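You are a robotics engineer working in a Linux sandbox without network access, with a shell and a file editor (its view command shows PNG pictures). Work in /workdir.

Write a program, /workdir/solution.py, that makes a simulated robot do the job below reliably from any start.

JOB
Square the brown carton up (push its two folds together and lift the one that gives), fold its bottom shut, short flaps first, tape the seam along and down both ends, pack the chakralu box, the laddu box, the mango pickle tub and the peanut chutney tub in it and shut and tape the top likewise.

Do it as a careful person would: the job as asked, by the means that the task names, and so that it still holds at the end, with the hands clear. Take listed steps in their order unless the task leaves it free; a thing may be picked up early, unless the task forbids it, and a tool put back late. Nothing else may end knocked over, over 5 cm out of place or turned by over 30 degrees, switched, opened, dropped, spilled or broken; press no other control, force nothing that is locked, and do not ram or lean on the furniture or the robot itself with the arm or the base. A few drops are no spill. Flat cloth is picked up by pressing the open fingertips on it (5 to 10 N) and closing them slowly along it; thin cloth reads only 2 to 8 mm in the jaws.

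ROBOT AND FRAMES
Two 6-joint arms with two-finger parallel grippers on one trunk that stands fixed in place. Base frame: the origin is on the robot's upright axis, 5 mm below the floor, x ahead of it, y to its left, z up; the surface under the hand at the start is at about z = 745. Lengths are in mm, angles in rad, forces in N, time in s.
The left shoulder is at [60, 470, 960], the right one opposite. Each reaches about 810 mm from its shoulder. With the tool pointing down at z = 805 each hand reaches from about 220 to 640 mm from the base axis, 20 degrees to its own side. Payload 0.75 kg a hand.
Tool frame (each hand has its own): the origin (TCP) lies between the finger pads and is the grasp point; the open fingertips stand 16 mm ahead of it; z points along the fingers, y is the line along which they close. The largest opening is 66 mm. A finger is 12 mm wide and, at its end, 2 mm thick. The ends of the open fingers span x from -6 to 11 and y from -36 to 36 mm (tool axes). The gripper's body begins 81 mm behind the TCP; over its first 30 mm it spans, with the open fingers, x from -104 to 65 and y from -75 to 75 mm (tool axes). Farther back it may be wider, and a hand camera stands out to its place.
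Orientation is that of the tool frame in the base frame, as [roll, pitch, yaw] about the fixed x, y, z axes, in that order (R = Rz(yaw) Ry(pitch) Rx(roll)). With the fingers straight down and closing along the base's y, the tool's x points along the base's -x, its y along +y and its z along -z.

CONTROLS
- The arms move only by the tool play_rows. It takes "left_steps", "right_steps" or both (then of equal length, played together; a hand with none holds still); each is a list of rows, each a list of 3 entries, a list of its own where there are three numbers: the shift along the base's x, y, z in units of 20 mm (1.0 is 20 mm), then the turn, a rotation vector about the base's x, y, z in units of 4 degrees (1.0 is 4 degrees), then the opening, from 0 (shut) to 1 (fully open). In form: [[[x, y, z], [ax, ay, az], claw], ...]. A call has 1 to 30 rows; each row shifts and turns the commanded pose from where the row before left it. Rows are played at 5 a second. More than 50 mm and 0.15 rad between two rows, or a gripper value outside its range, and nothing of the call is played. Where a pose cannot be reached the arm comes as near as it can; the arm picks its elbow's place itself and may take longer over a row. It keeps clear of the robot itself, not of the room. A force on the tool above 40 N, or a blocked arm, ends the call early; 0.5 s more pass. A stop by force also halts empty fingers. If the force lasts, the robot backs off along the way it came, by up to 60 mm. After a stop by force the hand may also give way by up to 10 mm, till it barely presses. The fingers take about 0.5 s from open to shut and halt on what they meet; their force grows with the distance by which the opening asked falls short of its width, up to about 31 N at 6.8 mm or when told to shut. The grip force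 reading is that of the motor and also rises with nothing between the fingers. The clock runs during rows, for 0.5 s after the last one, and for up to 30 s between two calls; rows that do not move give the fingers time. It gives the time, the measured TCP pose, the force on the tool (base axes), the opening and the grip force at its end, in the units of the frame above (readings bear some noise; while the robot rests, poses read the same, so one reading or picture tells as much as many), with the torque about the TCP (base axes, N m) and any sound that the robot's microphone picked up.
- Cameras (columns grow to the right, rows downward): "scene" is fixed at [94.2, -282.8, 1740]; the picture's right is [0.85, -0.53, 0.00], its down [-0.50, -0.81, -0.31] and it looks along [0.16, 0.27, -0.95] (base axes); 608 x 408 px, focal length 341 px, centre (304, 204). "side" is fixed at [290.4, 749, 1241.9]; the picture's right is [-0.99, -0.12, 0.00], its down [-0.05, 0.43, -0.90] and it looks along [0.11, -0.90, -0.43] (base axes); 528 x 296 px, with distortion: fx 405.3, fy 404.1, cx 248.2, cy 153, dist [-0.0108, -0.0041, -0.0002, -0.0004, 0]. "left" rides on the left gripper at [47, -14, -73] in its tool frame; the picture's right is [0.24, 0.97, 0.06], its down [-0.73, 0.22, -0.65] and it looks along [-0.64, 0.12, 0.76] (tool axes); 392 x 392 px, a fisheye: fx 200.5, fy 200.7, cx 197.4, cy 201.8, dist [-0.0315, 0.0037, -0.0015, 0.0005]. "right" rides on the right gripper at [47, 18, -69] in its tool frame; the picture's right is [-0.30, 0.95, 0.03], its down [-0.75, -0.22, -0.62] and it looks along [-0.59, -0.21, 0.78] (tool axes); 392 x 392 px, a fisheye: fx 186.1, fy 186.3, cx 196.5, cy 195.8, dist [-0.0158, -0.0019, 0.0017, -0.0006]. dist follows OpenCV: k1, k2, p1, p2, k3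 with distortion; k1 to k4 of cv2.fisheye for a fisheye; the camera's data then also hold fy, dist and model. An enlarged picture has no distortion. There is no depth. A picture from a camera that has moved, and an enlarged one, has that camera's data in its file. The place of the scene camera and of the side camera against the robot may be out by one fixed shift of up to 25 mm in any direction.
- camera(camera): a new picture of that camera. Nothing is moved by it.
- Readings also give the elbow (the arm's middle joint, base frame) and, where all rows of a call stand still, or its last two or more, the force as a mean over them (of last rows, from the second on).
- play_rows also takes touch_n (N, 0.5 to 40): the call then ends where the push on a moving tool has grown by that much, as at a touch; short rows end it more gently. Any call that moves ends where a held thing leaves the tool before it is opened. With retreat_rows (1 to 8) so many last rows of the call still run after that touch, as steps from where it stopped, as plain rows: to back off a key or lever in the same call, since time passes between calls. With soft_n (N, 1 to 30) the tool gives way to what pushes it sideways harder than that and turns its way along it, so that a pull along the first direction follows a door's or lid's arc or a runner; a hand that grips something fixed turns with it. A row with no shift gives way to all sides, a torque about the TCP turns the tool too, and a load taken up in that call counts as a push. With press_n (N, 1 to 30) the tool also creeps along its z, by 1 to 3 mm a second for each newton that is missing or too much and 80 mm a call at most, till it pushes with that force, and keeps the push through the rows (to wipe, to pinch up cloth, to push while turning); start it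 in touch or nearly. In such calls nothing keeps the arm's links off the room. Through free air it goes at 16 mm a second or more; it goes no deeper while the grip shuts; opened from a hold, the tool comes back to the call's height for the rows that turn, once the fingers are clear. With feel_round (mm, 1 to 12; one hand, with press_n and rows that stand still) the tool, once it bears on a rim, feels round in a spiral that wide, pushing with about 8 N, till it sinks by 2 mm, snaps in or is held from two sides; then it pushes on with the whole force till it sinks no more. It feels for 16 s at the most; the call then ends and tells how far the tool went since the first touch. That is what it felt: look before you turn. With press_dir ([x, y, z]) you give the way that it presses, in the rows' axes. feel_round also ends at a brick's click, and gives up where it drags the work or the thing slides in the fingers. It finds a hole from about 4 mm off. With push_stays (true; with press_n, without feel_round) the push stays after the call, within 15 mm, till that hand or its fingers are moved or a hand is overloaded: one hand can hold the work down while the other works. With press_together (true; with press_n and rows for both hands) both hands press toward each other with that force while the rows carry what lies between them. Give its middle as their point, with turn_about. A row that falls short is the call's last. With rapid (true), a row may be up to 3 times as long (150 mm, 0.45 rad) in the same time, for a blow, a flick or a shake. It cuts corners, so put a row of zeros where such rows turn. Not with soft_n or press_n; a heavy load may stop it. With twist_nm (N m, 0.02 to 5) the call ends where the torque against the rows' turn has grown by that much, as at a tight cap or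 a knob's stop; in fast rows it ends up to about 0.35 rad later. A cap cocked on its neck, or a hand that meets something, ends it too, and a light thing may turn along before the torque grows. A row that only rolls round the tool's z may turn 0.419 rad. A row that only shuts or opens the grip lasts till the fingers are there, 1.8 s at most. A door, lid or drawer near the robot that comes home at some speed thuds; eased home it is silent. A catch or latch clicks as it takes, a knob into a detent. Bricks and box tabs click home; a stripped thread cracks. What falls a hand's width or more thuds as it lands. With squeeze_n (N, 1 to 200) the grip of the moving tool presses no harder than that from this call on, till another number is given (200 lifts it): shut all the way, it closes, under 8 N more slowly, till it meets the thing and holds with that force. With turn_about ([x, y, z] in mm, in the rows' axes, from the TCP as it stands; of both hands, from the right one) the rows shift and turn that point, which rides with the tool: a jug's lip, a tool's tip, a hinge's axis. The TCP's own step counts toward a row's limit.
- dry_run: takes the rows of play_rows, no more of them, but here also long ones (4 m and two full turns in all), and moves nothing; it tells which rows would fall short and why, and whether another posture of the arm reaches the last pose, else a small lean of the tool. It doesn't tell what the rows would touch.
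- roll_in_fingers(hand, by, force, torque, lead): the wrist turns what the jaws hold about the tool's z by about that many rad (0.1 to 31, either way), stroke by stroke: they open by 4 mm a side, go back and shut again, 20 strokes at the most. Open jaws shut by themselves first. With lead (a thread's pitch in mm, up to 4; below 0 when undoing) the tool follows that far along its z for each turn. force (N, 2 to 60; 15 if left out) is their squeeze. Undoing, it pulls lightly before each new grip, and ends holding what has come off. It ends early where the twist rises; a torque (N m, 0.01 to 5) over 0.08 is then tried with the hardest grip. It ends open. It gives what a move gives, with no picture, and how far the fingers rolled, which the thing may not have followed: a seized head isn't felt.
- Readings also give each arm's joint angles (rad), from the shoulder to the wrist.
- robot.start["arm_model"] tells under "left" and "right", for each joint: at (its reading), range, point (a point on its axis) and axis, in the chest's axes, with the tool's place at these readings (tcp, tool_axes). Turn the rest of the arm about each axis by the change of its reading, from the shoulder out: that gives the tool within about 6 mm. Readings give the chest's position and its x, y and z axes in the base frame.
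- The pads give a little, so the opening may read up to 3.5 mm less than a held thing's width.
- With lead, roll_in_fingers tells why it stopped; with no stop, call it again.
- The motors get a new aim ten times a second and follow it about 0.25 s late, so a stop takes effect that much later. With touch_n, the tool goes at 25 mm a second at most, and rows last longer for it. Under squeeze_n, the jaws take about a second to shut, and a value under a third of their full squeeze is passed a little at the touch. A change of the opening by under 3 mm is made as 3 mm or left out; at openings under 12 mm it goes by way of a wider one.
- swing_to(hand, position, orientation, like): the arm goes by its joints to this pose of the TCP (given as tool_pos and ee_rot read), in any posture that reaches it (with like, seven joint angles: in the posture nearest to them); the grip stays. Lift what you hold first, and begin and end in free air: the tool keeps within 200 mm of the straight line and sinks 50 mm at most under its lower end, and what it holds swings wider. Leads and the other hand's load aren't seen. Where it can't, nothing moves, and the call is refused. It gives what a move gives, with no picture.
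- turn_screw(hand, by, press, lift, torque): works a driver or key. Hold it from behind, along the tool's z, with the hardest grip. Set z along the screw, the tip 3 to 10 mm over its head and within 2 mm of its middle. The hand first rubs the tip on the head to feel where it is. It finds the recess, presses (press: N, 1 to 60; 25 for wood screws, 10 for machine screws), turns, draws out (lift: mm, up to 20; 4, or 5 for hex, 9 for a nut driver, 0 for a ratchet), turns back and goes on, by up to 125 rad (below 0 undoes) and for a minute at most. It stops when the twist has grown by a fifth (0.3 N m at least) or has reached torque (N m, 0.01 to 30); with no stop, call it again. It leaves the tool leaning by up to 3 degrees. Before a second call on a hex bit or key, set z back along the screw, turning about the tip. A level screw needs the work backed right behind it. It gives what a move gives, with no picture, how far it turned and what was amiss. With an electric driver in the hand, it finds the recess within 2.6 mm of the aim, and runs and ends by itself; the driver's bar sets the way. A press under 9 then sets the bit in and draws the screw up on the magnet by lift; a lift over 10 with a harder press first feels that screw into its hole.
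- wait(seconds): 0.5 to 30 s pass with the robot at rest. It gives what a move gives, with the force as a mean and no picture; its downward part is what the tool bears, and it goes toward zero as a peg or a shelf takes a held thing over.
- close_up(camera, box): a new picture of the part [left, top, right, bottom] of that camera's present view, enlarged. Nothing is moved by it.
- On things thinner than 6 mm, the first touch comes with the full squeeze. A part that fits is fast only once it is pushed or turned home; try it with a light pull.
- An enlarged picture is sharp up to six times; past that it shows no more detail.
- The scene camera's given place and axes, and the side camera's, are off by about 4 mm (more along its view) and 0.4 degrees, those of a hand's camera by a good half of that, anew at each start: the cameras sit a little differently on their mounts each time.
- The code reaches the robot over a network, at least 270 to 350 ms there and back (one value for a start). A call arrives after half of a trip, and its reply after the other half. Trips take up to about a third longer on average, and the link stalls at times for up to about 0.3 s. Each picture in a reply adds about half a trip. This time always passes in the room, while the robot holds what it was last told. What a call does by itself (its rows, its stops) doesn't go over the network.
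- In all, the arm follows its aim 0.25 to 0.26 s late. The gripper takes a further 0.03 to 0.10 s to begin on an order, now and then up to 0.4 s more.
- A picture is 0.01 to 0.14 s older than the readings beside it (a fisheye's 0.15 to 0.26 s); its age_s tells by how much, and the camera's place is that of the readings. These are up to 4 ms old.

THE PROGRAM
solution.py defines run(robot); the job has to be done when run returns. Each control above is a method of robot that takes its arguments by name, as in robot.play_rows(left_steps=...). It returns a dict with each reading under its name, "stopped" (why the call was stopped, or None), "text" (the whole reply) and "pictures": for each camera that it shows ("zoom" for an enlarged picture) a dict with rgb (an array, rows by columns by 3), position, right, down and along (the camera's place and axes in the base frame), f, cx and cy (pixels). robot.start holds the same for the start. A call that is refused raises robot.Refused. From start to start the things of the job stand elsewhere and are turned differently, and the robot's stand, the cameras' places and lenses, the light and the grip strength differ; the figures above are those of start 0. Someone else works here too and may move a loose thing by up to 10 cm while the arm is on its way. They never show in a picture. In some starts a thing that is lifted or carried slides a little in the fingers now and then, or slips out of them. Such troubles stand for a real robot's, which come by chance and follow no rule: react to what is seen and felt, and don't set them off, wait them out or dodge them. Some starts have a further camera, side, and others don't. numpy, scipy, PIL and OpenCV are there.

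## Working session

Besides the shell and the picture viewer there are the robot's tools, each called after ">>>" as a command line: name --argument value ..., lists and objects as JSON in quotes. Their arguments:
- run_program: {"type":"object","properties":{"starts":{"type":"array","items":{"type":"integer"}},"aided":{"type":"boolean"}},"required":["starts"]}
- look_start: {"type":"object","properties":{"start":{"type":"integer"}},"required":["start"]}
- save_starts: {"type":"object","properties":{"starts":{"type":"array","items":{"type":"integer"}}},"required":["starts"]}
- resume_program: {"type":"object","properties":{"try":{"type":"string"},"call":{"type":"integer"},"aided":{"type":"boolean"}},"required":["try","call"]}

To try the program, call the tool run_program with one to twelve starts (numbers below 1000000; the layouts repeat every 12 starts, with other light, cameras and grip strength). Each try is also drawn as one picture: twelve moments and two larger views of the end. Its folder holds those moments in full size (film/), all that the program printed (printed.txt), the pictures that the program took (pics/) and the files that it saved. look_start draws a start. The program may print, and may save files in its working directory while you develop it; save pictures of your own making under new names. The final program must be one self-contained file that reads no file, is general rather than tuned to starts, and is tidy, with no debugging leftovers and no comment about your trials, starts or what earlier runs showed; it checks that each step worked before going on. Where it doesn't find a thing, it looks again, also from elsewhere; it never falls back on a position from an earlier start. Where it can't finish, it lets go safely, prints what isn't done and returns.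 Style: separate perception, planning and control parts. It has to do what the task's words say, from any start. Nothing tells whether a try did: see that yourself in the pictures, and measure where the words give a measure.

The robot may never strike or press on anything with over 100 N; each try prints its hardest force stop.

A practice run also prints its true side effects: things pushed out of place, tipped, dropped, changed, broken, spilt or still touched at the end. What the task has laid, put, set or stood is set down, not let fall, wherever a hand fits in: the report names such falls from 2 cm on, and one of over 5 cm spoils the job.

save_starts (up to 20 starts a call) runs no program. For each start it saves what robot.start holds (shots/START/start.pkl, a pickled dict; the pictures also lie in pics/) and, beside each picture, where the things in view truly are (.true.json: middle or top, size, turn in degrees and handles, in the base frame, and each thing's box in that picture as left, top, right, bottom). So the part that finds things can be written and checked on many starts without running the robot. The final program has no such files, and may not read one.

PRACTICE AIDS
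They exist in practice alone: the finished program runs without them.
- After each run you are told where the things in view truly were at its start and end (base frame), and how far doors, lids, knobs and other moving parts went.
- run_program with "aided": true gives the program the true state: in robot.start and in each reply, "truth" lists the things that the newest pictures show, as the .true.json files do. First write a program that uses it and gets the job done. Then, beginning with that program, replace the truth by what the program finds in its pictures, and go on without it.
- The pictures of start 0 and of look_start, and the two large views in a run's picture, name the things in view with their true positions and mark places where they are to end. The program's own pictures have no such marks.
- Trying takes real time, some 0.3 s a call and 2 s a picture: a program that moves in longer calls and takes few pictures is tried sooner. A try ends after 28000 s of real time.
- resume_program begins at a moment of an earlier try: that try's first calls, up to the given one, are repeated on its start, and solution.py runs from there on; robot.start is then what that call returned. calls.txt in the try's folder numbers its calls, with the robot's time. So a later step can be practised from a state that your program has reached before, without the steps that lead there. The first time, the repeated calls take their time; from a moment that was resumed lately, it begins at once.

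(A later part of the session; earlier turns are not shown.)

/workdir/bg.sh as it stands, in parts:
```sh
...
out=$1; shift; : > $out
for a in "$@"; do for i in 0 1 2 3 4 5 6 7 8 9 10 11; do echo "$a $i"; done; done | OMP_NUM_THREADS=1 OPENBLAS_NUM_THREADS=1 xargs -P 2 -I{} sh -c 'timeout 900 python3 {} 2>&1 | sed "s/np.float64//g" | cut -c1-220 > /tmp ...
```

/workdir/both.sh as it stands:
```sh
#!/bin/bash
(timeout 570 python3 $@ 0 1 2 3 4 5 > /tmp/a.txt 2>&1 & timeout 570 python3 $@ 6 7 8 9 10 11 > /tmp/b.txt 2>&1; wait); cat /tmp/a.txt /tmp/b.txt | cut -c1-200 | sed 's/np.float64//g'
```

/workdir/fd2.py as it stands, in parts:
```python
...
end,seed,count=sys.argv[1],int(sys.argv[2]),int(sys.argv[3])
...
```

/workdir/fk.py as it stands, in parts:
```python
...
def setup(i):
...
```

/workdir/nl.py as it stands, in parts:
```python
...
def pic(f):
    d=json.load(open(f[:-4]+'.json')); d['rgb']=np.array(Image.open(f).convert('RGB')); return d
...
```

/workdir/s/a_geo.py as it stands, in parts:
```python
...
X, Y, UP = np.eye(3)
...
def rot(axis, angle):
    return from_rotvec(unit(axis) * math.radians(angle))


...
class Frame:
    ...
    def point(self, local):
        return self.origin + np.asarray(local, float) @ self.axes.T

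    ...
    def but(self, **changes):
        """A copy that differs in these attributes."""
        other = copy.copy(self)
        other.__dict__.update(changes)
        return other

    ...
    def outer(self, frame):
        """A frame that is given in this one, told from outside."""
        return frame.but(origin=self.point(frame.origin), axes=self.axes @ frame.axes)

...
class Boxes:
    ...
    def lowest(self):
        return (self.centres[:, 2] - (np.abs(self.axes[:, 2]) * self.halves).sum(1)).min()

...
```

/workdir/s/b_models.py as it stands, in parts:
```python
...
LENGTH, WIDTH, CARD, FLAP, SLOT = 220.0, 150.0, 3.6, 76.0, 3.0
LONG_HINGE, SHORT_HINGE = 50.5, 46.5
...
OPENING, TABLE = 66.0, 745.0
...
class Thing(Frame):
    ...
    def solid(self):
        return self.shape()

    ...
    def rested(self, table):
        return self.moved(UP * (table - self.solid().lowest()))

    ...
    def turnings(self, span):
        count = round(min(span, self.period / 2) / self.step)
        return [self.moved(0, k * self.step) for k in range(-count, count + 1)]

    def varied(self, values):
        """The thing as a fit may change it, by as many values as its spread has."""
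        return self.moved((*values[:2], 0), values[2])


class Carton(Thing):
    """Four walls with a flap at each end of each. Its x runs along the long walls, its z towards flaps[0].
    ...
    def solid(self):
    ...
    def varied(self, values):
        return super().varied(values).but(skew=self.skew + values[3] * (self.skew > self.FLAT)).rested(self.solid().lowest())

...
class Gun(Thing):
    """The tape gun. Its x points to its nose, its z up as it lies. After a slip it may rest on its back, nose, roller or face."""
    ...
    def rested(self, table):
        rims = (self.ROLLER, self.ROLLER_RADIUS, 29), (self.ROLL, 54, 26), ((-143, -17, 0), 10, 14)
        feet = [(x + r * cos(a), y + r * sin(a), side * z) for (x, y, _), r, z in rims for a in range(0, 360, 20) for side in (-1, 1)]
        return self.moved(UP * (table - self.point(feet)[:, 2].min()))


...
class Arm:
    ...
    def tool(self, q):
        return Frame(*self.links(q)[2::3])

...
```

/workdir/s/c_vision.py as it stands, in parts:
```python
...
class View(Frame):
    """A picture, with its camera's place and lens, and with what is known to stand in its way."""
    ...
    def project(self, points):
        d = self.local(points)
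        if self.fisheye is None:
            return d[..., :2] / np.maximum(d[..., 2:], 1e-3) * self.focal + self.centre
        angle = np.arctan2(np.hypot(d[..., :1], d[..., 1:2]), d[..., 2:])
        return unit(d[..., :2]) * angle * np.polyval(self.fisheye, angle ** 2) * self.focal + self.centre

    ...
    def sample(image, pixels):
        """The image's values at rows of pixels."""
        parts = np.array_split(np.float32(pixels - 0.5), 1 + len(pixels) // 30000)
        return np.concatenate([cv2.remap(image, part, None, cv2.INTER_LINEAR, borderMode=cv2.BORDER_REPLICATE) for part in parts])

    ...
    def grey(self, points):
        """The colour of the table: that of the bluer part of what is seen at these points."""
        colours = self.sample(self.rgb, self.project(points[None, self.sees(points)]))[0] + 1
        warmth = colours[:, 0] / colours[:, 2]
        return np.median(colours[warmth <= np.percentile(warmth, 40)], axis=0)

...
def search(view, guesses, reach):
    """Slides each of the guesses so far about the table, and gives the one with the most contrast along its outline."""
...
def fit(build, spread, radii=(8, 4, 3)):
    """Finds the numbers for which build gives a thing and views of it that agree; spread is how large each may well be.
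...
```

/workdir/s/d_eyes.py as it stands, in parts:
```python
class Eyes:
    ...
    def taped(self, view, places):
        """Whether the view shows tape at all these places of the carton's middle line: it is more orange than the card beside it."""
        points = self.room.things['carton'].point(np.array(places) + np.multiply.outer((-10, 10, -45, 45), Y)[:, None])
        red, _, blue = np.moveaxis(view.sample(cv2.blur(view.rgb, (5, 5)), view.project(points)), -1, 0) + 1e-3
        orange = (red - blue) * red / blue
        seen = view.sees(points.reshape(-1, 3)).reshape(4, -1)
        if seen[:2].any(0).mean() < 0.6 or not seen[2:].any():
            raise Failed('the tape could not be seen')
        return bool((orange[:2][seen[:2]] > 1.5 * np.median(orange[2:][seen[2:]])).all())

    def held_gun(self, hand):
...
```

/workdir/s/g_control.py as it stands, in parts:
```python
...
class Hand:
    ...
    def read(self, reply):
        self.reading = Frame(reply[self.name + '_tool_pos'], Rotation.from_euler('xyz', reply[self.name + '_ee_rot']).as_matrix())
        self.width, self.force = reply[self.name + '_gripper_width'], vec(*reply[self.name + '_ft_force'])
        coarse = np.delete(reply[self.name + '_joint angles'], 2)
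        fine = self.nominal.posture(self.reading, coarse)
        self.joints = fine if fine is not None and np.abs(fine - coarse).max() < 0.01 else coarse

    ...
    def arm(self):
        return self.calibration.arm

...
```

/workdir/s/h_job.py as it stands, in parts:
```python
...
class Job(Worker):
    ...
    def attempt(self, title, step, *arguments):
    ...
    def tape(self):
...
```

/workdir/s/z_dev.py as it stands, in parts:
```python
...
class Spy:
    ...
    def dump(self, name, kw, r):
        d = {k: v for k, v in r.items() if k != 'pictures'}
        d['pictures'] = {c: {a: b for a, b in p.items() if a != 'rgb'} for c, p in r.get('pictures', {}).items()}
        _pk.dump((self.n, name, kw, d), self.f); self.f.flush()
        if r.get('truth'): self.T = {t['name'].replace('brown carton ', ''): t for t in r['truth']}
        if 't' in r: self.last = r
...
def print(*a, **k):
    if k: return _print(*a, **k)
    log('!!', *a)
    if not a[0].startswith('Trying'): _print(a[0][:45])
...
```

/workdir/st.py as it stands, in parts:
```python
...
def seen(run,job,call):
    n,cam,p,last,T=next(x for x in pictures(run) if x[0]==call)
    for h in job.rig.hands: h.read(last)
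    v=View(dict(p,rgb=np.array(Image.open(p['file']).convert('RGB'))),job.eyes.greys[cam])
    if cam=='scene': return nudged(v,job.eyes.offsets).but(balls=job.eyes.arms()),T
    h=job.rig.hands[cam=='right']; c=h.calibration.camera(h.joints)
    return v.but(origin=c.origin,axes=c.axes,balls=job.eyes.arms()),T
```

View /tmp/b.png

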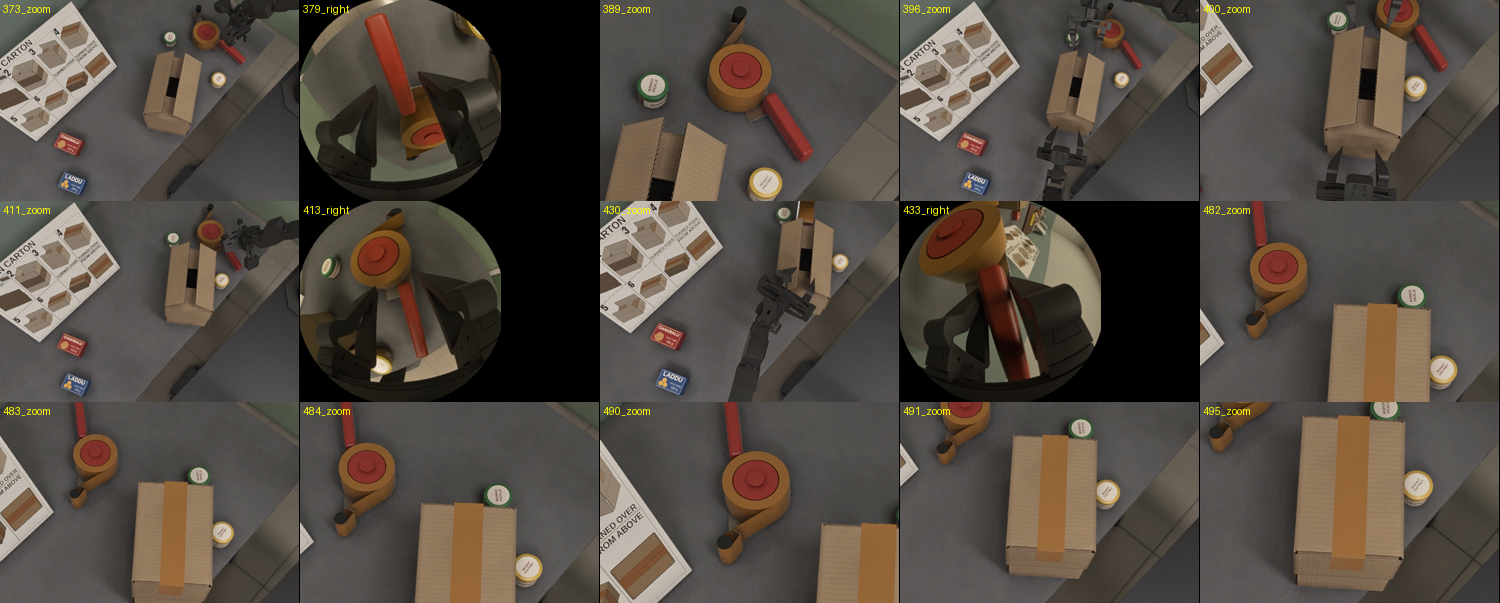

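View /tmp/a.png

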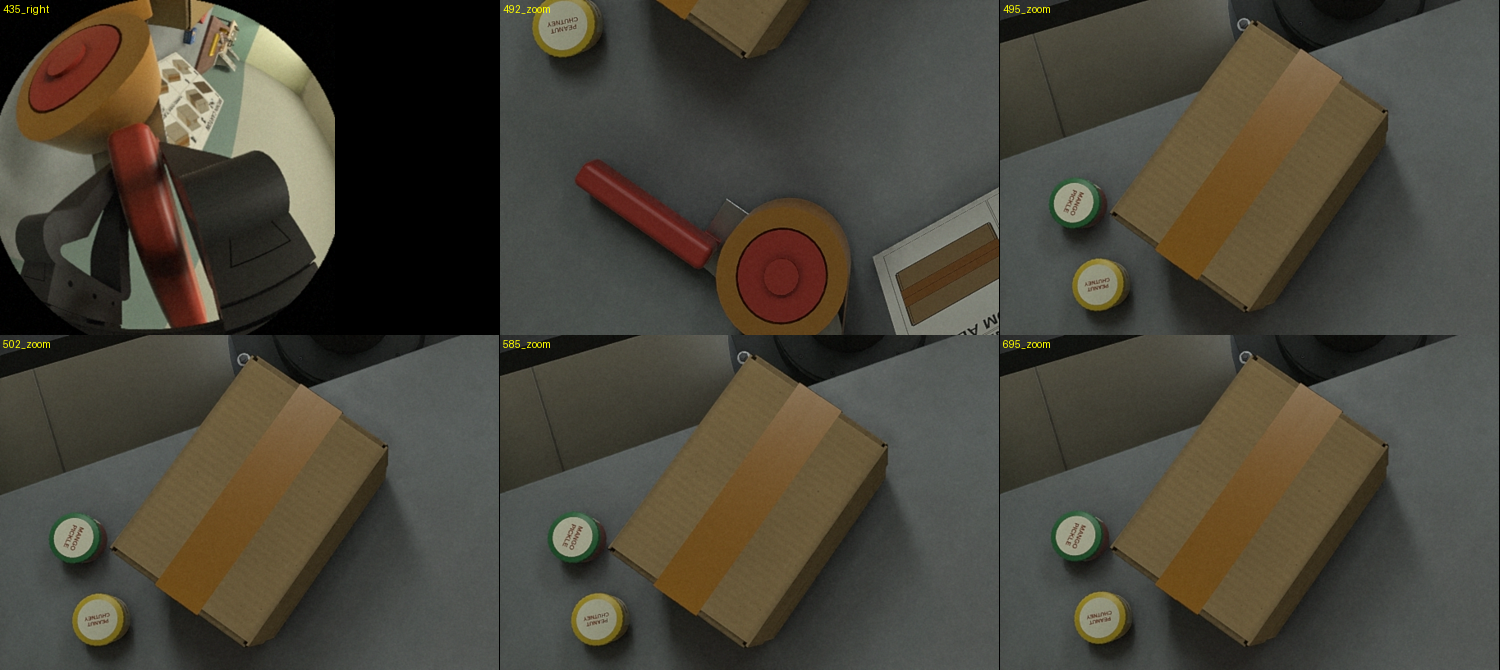

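```bash
cd /workdir && cat ver.py; cat > t68.py <<'E'
# colours on and beside the tape in the scene views of clean runs
from nl import *
import re
from multiprocessing import Pool
tab=np.array([(x,y,TABLE) for x in range(320,640,15) for y in range(-500,450,15)])
def loc(view,g,reach,span):
    s=search(view,g.turnings(span),reach); v,((f,n),)=fit(lambda v:(s.varied(v),[view]),s.spread); return f/(n+10),s.varied(v)
def one(R):
    names=sorted((os.path.basename(f)[:-4] for f in glob.glob(R+'/pics/*.png')),key=lambda n:int(n.split('_')[0]))
    picks=[names[i] for i in range(len(names)-2) if [n.split('_')[1] for n in names[i:i+3]]==['zoom','left','right'] and int(names[i].split('_')[0])>300]
    if R.endswith('161'): picks=['495_zoom','695_zoom']
    gs=View(pic(R+'/pics/000_scene.png')).grey(tab); out=[]
    for n in picks:
        view=View(pic(f'{R}/pics/{n}.png'),gs)
        s,c=max((loc(view,Carton((410,-176,0),rot(UP,-51.5),90).but(flaps=np.array([[90.]*4,[b]*4])).rested(h),45,4) for h in (715,730,745,760) for b in (0.,90.)),key=lambda a:a[0])
        pts=c.point(np.array([(u,0,LONG_HINGE+CARD/2) for u in range(-102,103,6)])+np.multiply.outer((-10,10,-45,45,-36,36),Y)[:,None])
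        out.append((R[-12:]+' '+n,s,view.sample(cv2.blur(view.rgb,(5,5)),view.project(pts))))
    return out
if __name__=='__main__':
    Rs=sorted(r for k in ('108','110','112','114') for r in glob.glob(f'/workdir/runs/{k}_start*'))
    with Pool(2) as p: D=sum(p.map(one,Rs),[])
    pickle.dump(D,open('/tmp/tape.pkl','wb'))
E
timeout 570 python3 t68.py; cat > t69.py <<'E'
import pickle,numpy as np
D=pickle.load(open('/tmp/tape.pkl','rb')); rows=[]
for n,s,c in D:
    r,g,b=np.moveaxis(c,-1,0)+1e-3; row=[s]
    for m in ((r-b)*r/b,r-g,r,b):
        m=m/np.median(m[2:4]); row+=[m[:2].min(),m[:2].max(),np.percentile(m[4:],90)]
    rows.append(row)
rows=np.array(rows); np.set_printoptions(precision=2,suppress=True,linewidth=200)
print(len(D),'fit | orange, r-g, r, b: tape min, tape max, card 90%'); print(np.percentile(rows,[0,5,50,95,100],axis=0))
for i in np.argsort(rows[:,1])[:6].tolist()+np.argsort(rows[:,4])[:4].tolist(): print(D[i][0],rows[i])
E
python3 t69.py
```

```text
# ver.py RUN start...: per try, the seam and both ends after taping the bottom and the top, and the packed carton -> /tmp/a.png
import glob,os,sys
from PIL import Image, ImageDraw
run,*starts=sys.argv[1:]; S=235
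W=Image.new('RGB',(S*7,S*len(starts)))
for r,s in enumerate(starts):
    d=f'/workdir/runs/{run}_start{s}'
    fs=[f for f in sorted(glob.glob(d+'/pics/*.png'),key=lambda f:int(os.path.basename(f).split('_')[0])) if '/000_' not in f]
    kind=[os.path.basename(f)[:-4].split('_')[1] for f in fs]
    hits=[k for k in range(40,len(fs)-2) if kind[k:k+3]==['zoom','left','right']]
    if not hits: continue
    # last picture of a hand before the top's taping = last grasp of a good
    hands=[k for k in range(hits[0]+3,len(fs)) if kind[k]!='zoom']
    gaps=sorted(zip(hands,hands[1:]),key=lambda p:p[0]-p[1])
    packed=gaps[0][0]+3 if gaps else hits[0]
    show=fs[hits[0]:hits[0]+3]+[fs[packed]]+(fs[hits[-1]:hits[-1]+3] if len(hits)>1 else [])
    print(s,len(hits),[os.path.basename(f)[:-4] for f in show])
    for c,f in enumerate(show):
        i=Image.open(f).convert('RGB')
        if 'zoom' not in f: w,h=i.size; i=i.crop((w*0.2,h*0.2,w*0.8,h*0.8))
        k=min(S/i.width,S/i.height); i=i.resize((int(i.width*k),int(i.height*k))); ImageDraw.Draw(i).text((3,3),s+' '+os.path.basename(f)[:-4],fill=(255,255,0)); W.paste(i,(S*c,S*r))
W.save('/tmp/a.png')
92 fit | orange, r-g, r, b: tape min, tape max, card 90%
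[[0.66 1.1  3.16 1.01 1.44 1.76 1.01 0.92 1.03 1.02 0.31 0.43 1.02]
 [0.74 2.62 3.5  1.02 1.64 1.8  1.02 0.98 1.03 1.02 0.39 0.45 1.02]
 [0.84 3.47 3.94 1.03 1.76 1.89 1.03 1.   1.05 1.03 0.48 0.52 1.03]
 [0.89 4.08 4.67 1.06 1.84 2.03 1.06 1.02 1.12 1.05 0.52 0.66 1.05]
 [0.92 4.22 5.97 1.18 1.94 2.18 1.18 1.03 1.26 1.13 0.57 1.32 1.11]]
114_start161 495_zoom [0.92 1.1  4.19 1.04 1.46 1.86 1.04 1.01 1.26 1.03 0.43 1.32 1.03]
114_start161 695_zoom [0.92 1.13 4.3  1.03 1.44 1.86 1.03 1.02 1.26 1.03 0.42 1.32 1.03]
108_start128 816_zoom [0.85 2.15 3.79 1.03 1.63 1.76 1.03 1.01 1.12 1.03 0.46 0.79 1.03]
108_start128 452_zoom [0.85 2.23 3.95 1.03 1.65 1.79 1.02 1.   1.13 1.03 0.44 0.78 1.04]
114_start166 954_zoom [0.89 2.55 3.5  1.03 1.73 1.81 1.03 1.01 1.07 1.02 0.5  0.67 1.03]
114_start166 526_zoom [0.86 2.68 3.65 1.03 1.73 1.81 1.04 1.   1.07 1.03 0.48 0.65 1.04]
114_start161 695_zoom [0.92 1.13 4.3  1.03 1.44 1.86 1.03 1.02 1.26 1.03 0.42 1.32 1.03]
114_start161 495_zoom [0.92 1.1  4.19 1.04 1.46 1.86 1.04 1.01 1.26 1.03 0.43 1.32 1.03]
112_start154 822_zoom [0.82 2.87 3.99 1.13 1.48 1.96 1.14 0.92 1.09 1.08 0.47 0.52 1.06]
112_start146 805_zoom [0.84 2.87 4.04 1.11 1.59 2.02 1.11 0.94 1.13 1.1  0.5  0.57 1.1 ]
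```

```bash
cd /workdir && python3 - <<'E'
def sub(f,a,b):
    s=open(f).read(); assert s.count(a)==1,(f,a,s.count(a)); open(f,'w').write(s.replace(a,b))
sub('s/d_eyes.py','''middle line: it is more orange than the card beside it."""''','''middle line.
        It is more orange than the card beside it or, where a lamp gives it a sheen, redder or paler."""''')
sub('s/d_eyes.py','''        red, _, blue = np.moveaxis(view.sample(cv2.blur(view.rgb, (5, 5)), view.project(points)), -1, 0) + 1e-3
        orange = (red - blue) * red / blue
''','''        red, green, blue = np.moveaxis(view.sample(cv2.blur(view.rgb, (5, 5)), view.project(points)), -1, 0) + 1e-3
''')
sub('s/d_eyes.py','''        return bool((orange[:2][seen[:2]] > 1.5 * np.median(orange[2:][seen[2:]])).all())
''','''        signs = ((red - blue) * red / blue, 1.5), (red - green, 1.3), (blue, 1.5)
        return bool(np.any([sign[:2][seen[:2]] > times * np.median(sign[2:][seen[2:]]) for sign, times in signs], axis=0).all())
''')
E
sed -n 58,200p fk.py; head -3 fd.py fd2.py fm.py fn.py fr.py fr2.py; cat fd2.py
cat > t70.py <<'E'
from nl import *
R='/workdir/runs/114_start167/pics/'
P=lambda n:pic(R+n+'.png')
tab=np.array([(x,y,TABLE) for x in range(320,640,15) for y in range(-500,450,15)])
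gs=View(P('000_scene')).grey(tab)
view=View(P('490_zoom'),gs); s=search(view,Gun((680,-400,0),np.eye(3)).rested(745).turnings(180),150); v,c=fit(lambda v:(s.varied(v),[view]),s.spread); t=s.varied(v); print(t.origin,t.yaw,c)
E
python3 t70.py; grep -c "tape the.*left the tool" runs/1[01][0-9]_*/printed.txt | grep -v ":0"
```

```text
    def perform(ways,phase,*a):
        pf(ways,phase,*a); h=job.right
        h=job.left
        if phase=='lean on': h.joints=h.reach(h.goal.moved(UP*14),h.aim)
        if phase in('step up','lean on','bend','leave') and 'bend' in ways[0].phases and V: print('    arms',phase,job.room.gauge(h)(h.aim[None])[0,0].round())
    job.rig.perform=perform
    job.TRIES=1
    return r,job
def short(n): return n.split()[0]
if __name__=='__main__':
  for i in [int(a) for a in sys.argv[1:] if a.isdigit()]:
    r,job=setup(i); t0=time.time(); print('== layout',i); ap=job.approach; sa=job.shift; bad=[]
    def approach(plan):
        t=time.time(); ways=ap(plan); m=min(w.merit for w in ways)
        if V or m<9 or time.time()-t>15: print('  ',job.todo[0][0],list(ways[0].phases)[1:3],*['%s %s ease %.2f'%(w.hand.name[0],w.why or '',w.ease) for w in ways],job.carton.origin[:2].round(),round(job.carton.yaw),job.carton.roll,'%.0fs'%(time.time()-t))
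        return ways
    def shift(n,g):
        a=job.things[n]; sa(n,g); print('   shifted',n,a.origin[:2].round(),job.things[n].origin[:2].round(),round(job.things[n].yaw-a.yaw),'for',job.todo[0][0])
    job.approach=approach; job.shift=shift
    while job.todo and job.attempt(*job.todo[0]): job.todo.pop(0)
    print('FAILED' if job.todo else '','   calls',r.n,'robot time %.0f'%r.t,'cpu %.0f'%(time.time()-t0))
==> fd.py <==
# fd.py REST WHICH LAYOUT..: kinematic stand-in with the gun slipping at the start of pass WHICH (1 bottom, 3 top) and resting in attitude REST
from fk import *
rest,which=int(sys.argv[1]),int(sys.argv[2])

==> fd2.py <==
# fd2.py END SEED COUNT LAYOUT..: stand-in; the gun slips and lands at random; does the job recover?
from fk import *
end,seed,count=sys.argv[1],int(sys.argv[2]),int(sys.argv[3])

==> fm.py <==
# fm.py SEED LAYOUT..: stand-in; someone moves the thing under the hand, twice in a job
from fk import *
seed=int(sys.argv[1])

==> fn.py <==
# fn.py SEED LAYOUT..: stand-in in which every carry of the carton and every shift ends some mm and degrees off, and things are seen a little off
from fk import *
seed=int(sys.argv[1])

==> fr.py <==
from tl import *
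exec(open('cal2.py').read().split('for (run,h)')[0])
np.set_printoptions(precision=2)

==> fr2.py <==
from nl import *
np.set_printoptions(precision=2)
def data(run,h,upto=120):
# fd2.py END SEED COUNT LAYOUT..: stand-in; the gun slips and lands at random; does the job recover?
from fk import *
end,seed,count=sys.argv[1],int(sys.argv[2]),int(sys.argv[3])
for i in [int(a) for a in sys.argv[4:] if a.isdigit()]:
    r,job=setup(i); rng=np.random.default_rng(seed*100+i)
    while job.todo[0][0]!='tape the '+end: assert job.attempt(*job.todo[0]); job.todo.pop(0)
    lt=job.lay_tape
    def slip(): r.w['right']=0; job.right.width=0; raise Failed('slip')
    job.lay_tape=slip
    try: job.tape()
    except Failed: job.withdraw()
    job.lay_tape=lt; S=dict(job.things); place=job.gun_place; mv=job.move; M=[]
    def move(n,p):
        mv(n,p); b=job.things[n]; M.append('%s(%d %d %d)'%(n[:4],*b.origin[:2],b.yaw))
    job.move=move
    for k in range(count):
        while True:
            rest=rng.choice([1,1,1,2,2,2,3,4,0]); g=place.but(origin=vec(rng.uniform(430,640),rng.uniform(-560,-260),0),axes=rot(UP,rng.uniform(-180,180))@Gun.RESTS[rest]).rested(job.room.table)
            if min(t.solid().distance(g.rim()).min() for n,t in S.items() if n!='tape gun')>3: break
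        job.things.clear(); job.things.update(S); job.things['tape gun']=g; job.gun_place=place; M.clear(); t0=time.time(); err=''; job.load=job.right.held=None; job.outcomes=[]
        for h in job.rig.hands: h.aim=h.joints=Rig.PARKED; h.told=r.told[h.name]=h.nominal.tool(h.aim); r.done(0)
        try:
            st='flat'; job.with_room("tape gun",job.lay_gun_flat); st='tape'; job.tape()
            if end=='top': st='tidy'; job.tidy()
        except Failed as e: err=st+' '+str(e).replace('the right hand has no room or reach for','NR')
        if err or V: print(i,'rest',rest,g.origin[:2].round().astype(int),round(g.yaw),*M,'%.0fs'%(time.time()-t0),err[:100],flush=True)
[ 693.6 -267.5  774. ] 28.271415840426947 [[ 90 185]]
runs/105_start91/printed.txt:1
runs/112_start149/printed.txt:1
runs/114_start167/printed.txt:1
```

```bash
cd /workdir && cat >> t70.py <<'E'
for h in (715,730,745,760):
    s=search(view,Gun((750,-260,0),rot(UP,138)).rested(h).turnings(20),80); v,c=fit(lambda v:(s.varied(v),[view]),s.spread); t=s.varied(v); print(t.origin,t.yaw,c)
view=View(P('389_zoom'),gs)
s=search(view,Gun((482,-432,0),rot(UP,-10)).rested(745).turnings(30),80); v,c=fit(lambda v:(s.varied(v),[view]),s.spread); t=s.varied(v); print(t.origin,t.yaw,c)
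E
python3 t70.py; cat > t71.py <<'E'
# the gun's run while it is carried, per layout
from fk import *
for i in map(int,sys.argv[1:]):
    r,job=setup(i)
    while job.todo[0][0]!='tape the bottom': assert job.attempt(*job.todo[0]); job.todo.pop(0)
    rt=job.room.route
    def route(h,goal):
        p=rt(h,goal)
        if isinstance(h.held,Gun):
            G=[h.arm.tool(q).outer(h.held) for q in [h.aim]+p]; k=np.linspace(0,len(G)-1,9).astype(int)
            print(i,len(G),*['(%d %d h%d y%d)'%(*G[j].origin[:2],G[j].solid().lowest()-job.room.table,G[j].yaw) for j in k])
        return p
    job.room.route=route; job.tape()
E
./both.sh t71.py >/dev/null; cat /tmp/a.txt /tmp/b.txt
```

```text
[ 693.6 -267.5  774. ] 28.271415840426947 [[ 90 185]]
[ 773.5 -269.   744. ] 142.45070776388062 [[ 84 152]]
[ 764.9 -261.8  759. ] 142.0485013487123 [[104 151]]
[ 755.4 -255.5  774. ] 142.32572474931095 [[124 150]]
[ 746.7 -249.1  789. ] 142.17159035790183 [[129 150]]
[ 493.7 -431.3  774. ] -17.670142106520657 [[154 168]]
0 63 (387 -462 h49 y-69) (428 -432 h41 y-63) (481 -388 h37 y-57) (532 -343 h44 y-50) (554 -346 h30 y-49) (563 -360 h30 y130) (572 -374 h47 y129) (582 -388 h80 y128) (589 -399 h106 y128)
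0 64 (320 -60 h238 y-51) (387 -125 h242 y-49) (453 -190 h228 y-47) (512 -247 h191 y-46) (572 -304 h153 y-44) (570 -331 h65 y-46) (505 -380 h54 y-54) (438 -428 h49 y-62) (387 -462 h49 y-69)
1 75 (632 -387 h49 y23) (620 -378 h44 y7) (600 -367 h42 y-10) (576 -353 h45 y-28) (546 -333 h51 y-48) (558 -352 h35 y-49) (569 -369 h43 y129) (579 -384 h73 y129) (589 -399 h106 y128)
1 75 (320 -60 h238 y-51) (409 -146 h244 y-49) (483 -218 h215 y-47) (549 -283 h175 y-45) (588 -321 h76 y-42) (605 -342 h64 y-25) (619 -359 h56 y-8) (628 -374 h51 y8) (632 -387 h49 y23)
2 51 (428 -462 h55 y74) (463 -460 h66 y71) (505 -458 h83 y69) (547 -457 h101 y67) (594 -453 h107 y67) (594 -437 h109 y83) (593 -422 h111 y99) (591 -408 h110 y115) (589 -399 h106 y128)
2 75 (320 -60 h238 y-51) (373 -152 h233 y-65) (434 -246 h229 y98) (486 -318 h206 y86) (548 -398 h189 y73) (594 -456 h152 y64) (547 -457 h101 y67) (484 -459 h74 y70) (428 -462 h55 y74)
3 63 (564 -480 h49 y13) (575 -442 h51 y0) (583 -390 h59 y-20) (586 -334 h73 y-39) (588 -337 h53 y-45) (589 -354 h43 y-47) (589 -370 h52 y131) (589 -386 h81 y129) (589 -399 h106 y128)
3 63 (320 -60 h238 y-51) (387 -125 h242 y-49) (461 -197 h228 y-47) (520 -254 h193 y-46) (579 -311 h157 y-44) (586 -334 h73 y-39) (583 -390 h59 y-20) (575 -442 h51 y0) (564 -480 h49 y13)
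4 50 (432 -433 h55 y29) (456 -436 h62 y38) (485 -441 h75 y47) (515 -449 h83 y57) (554 -459 h78 y71) (565 -441 h86 y86) (575 -425 h96 y101) (583 -410 h106 y116) (589 -399 h106 y128)
4 64 (320 -60 h238 y-51) (362 -112 h233 y-61) (421 -177 h212 y104) (485 -239 h202 y91) (556 -302 h206 y78) (589 -359 h180 y63) (529 -385 h145 y50) (469 -414 h104 y38) (432 -433 h55 y29)
5 74 (632 -282 h49 y26) (620 -296 h43 y9) (601 -312 h41 y-9) (576 -324 h44 y-27) (546 -333 h49 y-48) (558 -352 h34 y-49) (569 -369 h42 y129) (579 -384 h72 y129) (589 -399 h106 y128)
5 75 (320 -60 h238 y-51) (409 -146 h244 y-49) (483 -218 h214 y-47) (549 -283 h173 y-45) (588 -318 h74 y-42) (606 -313 h63 y-24) (620 -304 h55 y-7) (628 -292 h50 y10) (632 -282 h49 y26)
6 63 (614 -348 h49 y18) (613 -343 h49 y2) (605 -335 h54 y-18) (591 -323 h66 y-39) (588 -337 h47 y-45) (589 -354 h38 y-47) (589 -370 h48 y131) (589 -386 h80 y129) (589 -399 h106 y128)
6 64 (320 -60 h238 y-51) (387 -125 h242 y-49) (453 -190 h228 y-47) (512 -247 h192 y-46) (572 -304 h154 y-44) (591 -323 h66 y-39) (605 -335 h54 y-18) (613 -343 h49 y2) (614 -348 h49 y18)
7 63 (426 -490 h49 y5) (470 -449 h51 y-7) (524 -394 h58 y-23) (574 -334 h71 y-40) (588 -337 h51 y-45) (589 -354 h41 y-47) (589 -370 h51 y131) (589 -386 h81 y129) (589 -399 h106 y128)
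7 64 (320 -60 h238 y-51) (387 -125 h242 y-49) (453 -190 h231 y-47) (512 -247 h196 y-46) (572 -304 h159 y-44) (574 -334 h71 y-40) (524 -394 h58 y-23) (470 -449 h51 y-7) (426 -490 h49 y5)
8 50 (685 -400 h55 y27) (656 -409 h64 y35) (622 -423 h78 y46) (589 -439 h88 y56) (554 -459 h85 y71) (565 -441 h92 y86) (575 -425 h99 y101) (583 -410 h107 y116) (589 -399 h106 y128)
8 64 (320 -60 h238 y-51) (362 -112 h233 y-61) (421 -177 h214 y104) (485 -239 h207 y91) (556 -302 h212 y78) (621 -355 h187 y63) (645 -370 h149 y49) (670 -387 h106 y35) (685 -400 h55 y27)
9 51 (569 -471 h49 y-75) (597 -447 h86 y-64) (629 -415 h136 y-50) (630 -411 h109 y-49) (622 -411 h75 y-49) (614 -409 h64 y129) (605 -405 h69 y129) (596 -401 h89 y128) (589 -399 h106 y128)
9 50 (320 -60 h238 y-51) (364 -109 h224 y-51) (416 -167 h208 y-50) (469 -226 h192 y-50) (521 -284 h175 y-49) (574 -342 h160 y-49) (629 -415 h136 y-50) (597 -447 h86 y-64) (569 -471 h49 y-75)
10 65 (613 -478 h49 y11) (611 -441 h76 y-2) (603 -389 h83 y-21) (590 -333 h80 y-39) (588 -337 h57 y-45) (589 -356 h53 y-47) (588 -372 h71 y131) (589 -388 h109 y129) (589 -399 h106 y128)
10 63 (320 -60 h238 y-51) (387 -125 h242 y-49) (461 -197 h227 y-47) (520 -254 h192 y-46) (579 -311 h156 y-44) (590 -333 h72 y-39) (603 -389 h58 y-21) (611 -441 h51 y-2) (613 -478 h49 y11)
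11 51 (468 -422 h55 y11) (485 -425 h62 y23) (505 -432 h73 y37) (525 -443 h80 y52) (554 -459 h75 y71) (565 -441 h84 y86) (575 -425 h94 y101) (583 -410 h105 y116) (589 -399 h106 y128)
11 65 (320 -60 h238 y-51) (369 -120 h230 y-62) (429 -185 h208 y103) (494 -247 h200 y90) (565 -310 h204 y76) (594 -357 h176 y61) (547 -378 h143 y42) (499 -403 h103 y23) (468 -422 h55 y11)
```

```bash
cd /workdir && sed -e 's/rest=rng.choice(\[1,1,1,2,2,2,3,4,0\])/rest=rng.choice([0,0,0,0,1,2,4])/; s/rng.uniform(430,640),rng.uniform(-560,-260)/rng.uniform(450,760),rng.uniform(-540,-220)/; s/if err or V:/if True:/' fd2.py > fd3.py; (timeout 560 python3 fd3.py top 1 5 0 2 3 7 > /tmp/a.txt 2>&1 & timeout 560 python3 fd3.py top 1 5 11 10 6 9 > /tmp/b.txt 2>&1; wait); cat /tmp/a.txt /tmp/b.txt | cut -c1-190 | sed 's/np.float64//g'
```

```text
0 rest 2 [ 635 -448] -165 12s flat NR laying the gun down[]
0 rest 2 [ 752 -349] 104 10s flat NR laying the gun down[]
0 rest 4 [ 663 -479] 173 11s flat NR laying the gun down[]
0 rest 4 [ 538 -339] 29 tape(409 -529 -38) tape(409 -500 -39) 12s 
0 rest 1 [ 689 -382] 179 tape(440 -512 -56) tape(428 -516 -39) 5s 
2 rest 0 [ 662 -392] 141 64s tape NR shifting[]
2 rest 2 [ 758 -462] -141 10s flat NR laying the gun down[]
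2 rest 1 [ 640 -523] 88 14s flat NR laying the gun down[({}, (-0.1))]
2 rest 0 [ 628 -499] -139 tape(567 -499 -109) tape(419 -451 74) 28s 
2 rest 0 [ 753 -445] -153 141s tape NR shifting[]
3 rest 0 [ 520 -482] 130 tape(519 -481 114) tape(536 -444 43) 11s 
3 rest 0 [ 716 -507] -76 tape(700 -480 -45) tape(536 -443 44) 22s 
3 rest 1 [ 667 -400] -7 tape(526 -406 -3) tape(536 -444 44) 13s 
3 rest 1 [ 679 -400] 166 tape(390 -526 -33) tape(536 -443 44) 8s 
3 rest 4 [ 485 -459] -160 tape(437 -521 -159) tape(519 -461 43) 7s 
7 rest 1 [ 602 -516] -30 tape(405 -437 17) tape(405 -449 35) 9s 
7 rest 4 [ 519 -527] -141 tape(419 -467 34) tape(402 -447 40) 8s 
7 rest 4 [ 753 -450] -67 12s flat NR laying the gun down[]
7 rest 0 [ 613 -463] 80 tape(612 -462 64) tape(404 -449 35) 8s 
7 rest 0 [ 629 -499] -18 tape(405 -450 34) 6s 
11 rest 0 [ 502 -378] 57 tape(482 -432 -3) 6s 
11 rest 0 [ 688 -505] 107 67s tape NR shifting[]
11 rest 0 [ 527 -477] -58 tape(526 -476 -43) tape(482 -432 -3) 7s 
11 rest 4 [ 672 -515] -30 tape(498 -451 -18) tape(488 -424 -18) tape(482 -431 -2) 6s 
11 rest 2 [ 741 -442] 39 11s flat NR laying the gun down[]
10 rest 1 [ 609 -312] 1 tape(667 -464 -35) tape(672 -445 41) 6s 
10 rest 0 [ 480 -397] 9 tape(480 -397 23) tape(672 -445 41) 8s 
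10 rest 1 [ 532 -519] 49 tape(667 -464 -35) tape(672 -445 41) 6s 
10 rest 0 [ 648 -400] 77 tape(648 -399 61) tape(672 -445 41) 10s 
10 rest 0 [ 668 -417] 120 60s tape NR shifting[]
6 rest 0 [ 463 -501] -13 tape(462 -500 -27) tape(550 -309 48) 15s 
6 rest 4 [ 749 -496] -63 13s flat NR laying the gun down[]
6 rest 0 [ 550 -522] 49 tape(550 -310 48) 5s 
6 rest 0 [ 580 -510] -150 tape(549 -510 -120) tape(550 -310 48) 23s 
6 rest 4 [ 494 -415] 173 tape(565 -359 172) tape(517 -307 53) tape(532 -333 53) tape(652 -333 53) tape(549 -309 47) 23s 
9 rest 0 [ 711 -300] -61 49s tape NR shifting[({'leaflet': -2, 'table': 7}, (0.12))]
9 rest 0 [ 636 -478] -125 tape(605 -477 -95) tape(560 -366 -45) 25s 
9 rest 0 [ 611 -327] -105 tape(551 -430 -105) tape(559 -366 -45) 31s 
9 rest 2 [ 588 -334] 17 tape(564 -342 16) tape(564 -342 31) tape(559 -366 -45) 14s 
```

```bash
cd /workdir && ls && wc -l s/*.py && diff -r s old/s_114; cat b.sh
```

```text
__pycache__
b.sh
bg.sh
both.sh
c1.py
cal.pkl
cal073.pkl
cal1.py
cal2.py
e1.py
extra.json
fake.py
fd.py
fd.sh
fd2.py
fd2.sh
fd3.py
fk.py
fl.sh
fm.py
fn.py
fr.py
fr2.py
go.sh
last.sh
lg.sh
mk.sh
mont.py
nl.py
ol.py
old
p2.py
pics
pl.py
pv.py
pw.sh
q1.py
q2.py
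q3.py
q4.py
runs
s
shots
solution.py
src
st.py
start0
sub.py
t1.py
t10.py
t11.py
t12.py
t13.py
t14.py
t15.py
t16.py
t17.py
t18.py
t19.py
t2.py
t20.py
t21.py
t22.py
t23.py
t3.py
t30.py
t31.py
t32.py
t33.py
t34.py
t35.py
t4.py
t40.py
t41.py
t42.py
t43.py
t44.py
t45.py
t46.py
t47.py
t47.sh
t5.py
t50.py
t51.py
t52.py
t53.py
t54.py
t55.py
t56.py
t57.py
t58.py
t59.py
t6.py
t60.py
t61.py
t62.py
t63.py
t64.py
t65.py
t66.py
t67.py
t68.py
t69.py
t7.py
t70.py
t71.py
t8.py
t9.py
tc.py
tg.py
tg2.py
tips.py
tl.py
tp.sh
tq.py
tr.py
tt.py
tw.py
v
ver.py
x
   183 s/a_geo.py
   292 s/b_models.py
   196 s/c_vision.py
   121 s/d_eyes.py
   236 s/e_room.py
   215 s/f_strokes.py
   206 s/g_control.py
   627 s/h_job.py
   156 s/z_dev.py
  2232 total
diff -r s/d_eyes.py old/s_114/d_eyes.py
98,99c98
<         """Whether the view shows tape at all these places of the carton's middle line.
<         It is more orange than the card beside it or, where a lamp gives it a sheen, redder or paler."""
---
>         """Whether the view shows tape at all these places of the carton's middle line: it is more orange than the card beside it."""
101c100,101
<         red, green, blue = np.moveaxis(view.sample(cv2.blur(view.rgb, (5, 5)), view.project(points)), -1, 0) + 1e-3
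---
>         red, _, blue = np.moveaxis(view.sample(cv2.blur(view.rgb, (5, 5)), view.project(points)), -1, 0) + 1e-3
>         orange = (red - blue) * red / blue
105,106c105
<         signs = ((red - blue) * red / blue, 1.5), (red - green, 1.3), (blue, 1.5)
<         return bool(np.any([sign[:2][seen[:2]] > times * np.median(sign[2:][seen[2:]]) for sign, times in signs], axis=0).all())
---
>         return bool((orange[:2][seen[:2]] > 1.5 * np.median(orange[2:][seen[2:]])).all())
#!/bin/bash
# b.sh final | b.sh [STOP [RUN CALL]] : builds solution.py (dev build: logs, stop before the step named STOP or at the first 'fail', resume state)
cd /workdir; python3 - "$@" <<'P'
import sys,glob,base64
a=sys.argv[1:]; s='\n\n'.join(open(f).read() for f in sorted(glob.glob('s/[a-h]_*.py')))
if a[:1]!=['final']:
    s+='\n\n'+open('s/z_dev.py').read()
    if a and a[0]: s+='STOP = %r\n'%a[0]
    if len(a)>1: s+='STATE = %r\n'%base64.b64encode(open(glob.glob(f'runs/{a[1]}*/state_{a[2]}.pkl')[0],'rb').read()).decode()
compile(s,'solution.py','exec'); open('solution.py','w').write(s); print(len(s.split('\n')),'lines')
P
```

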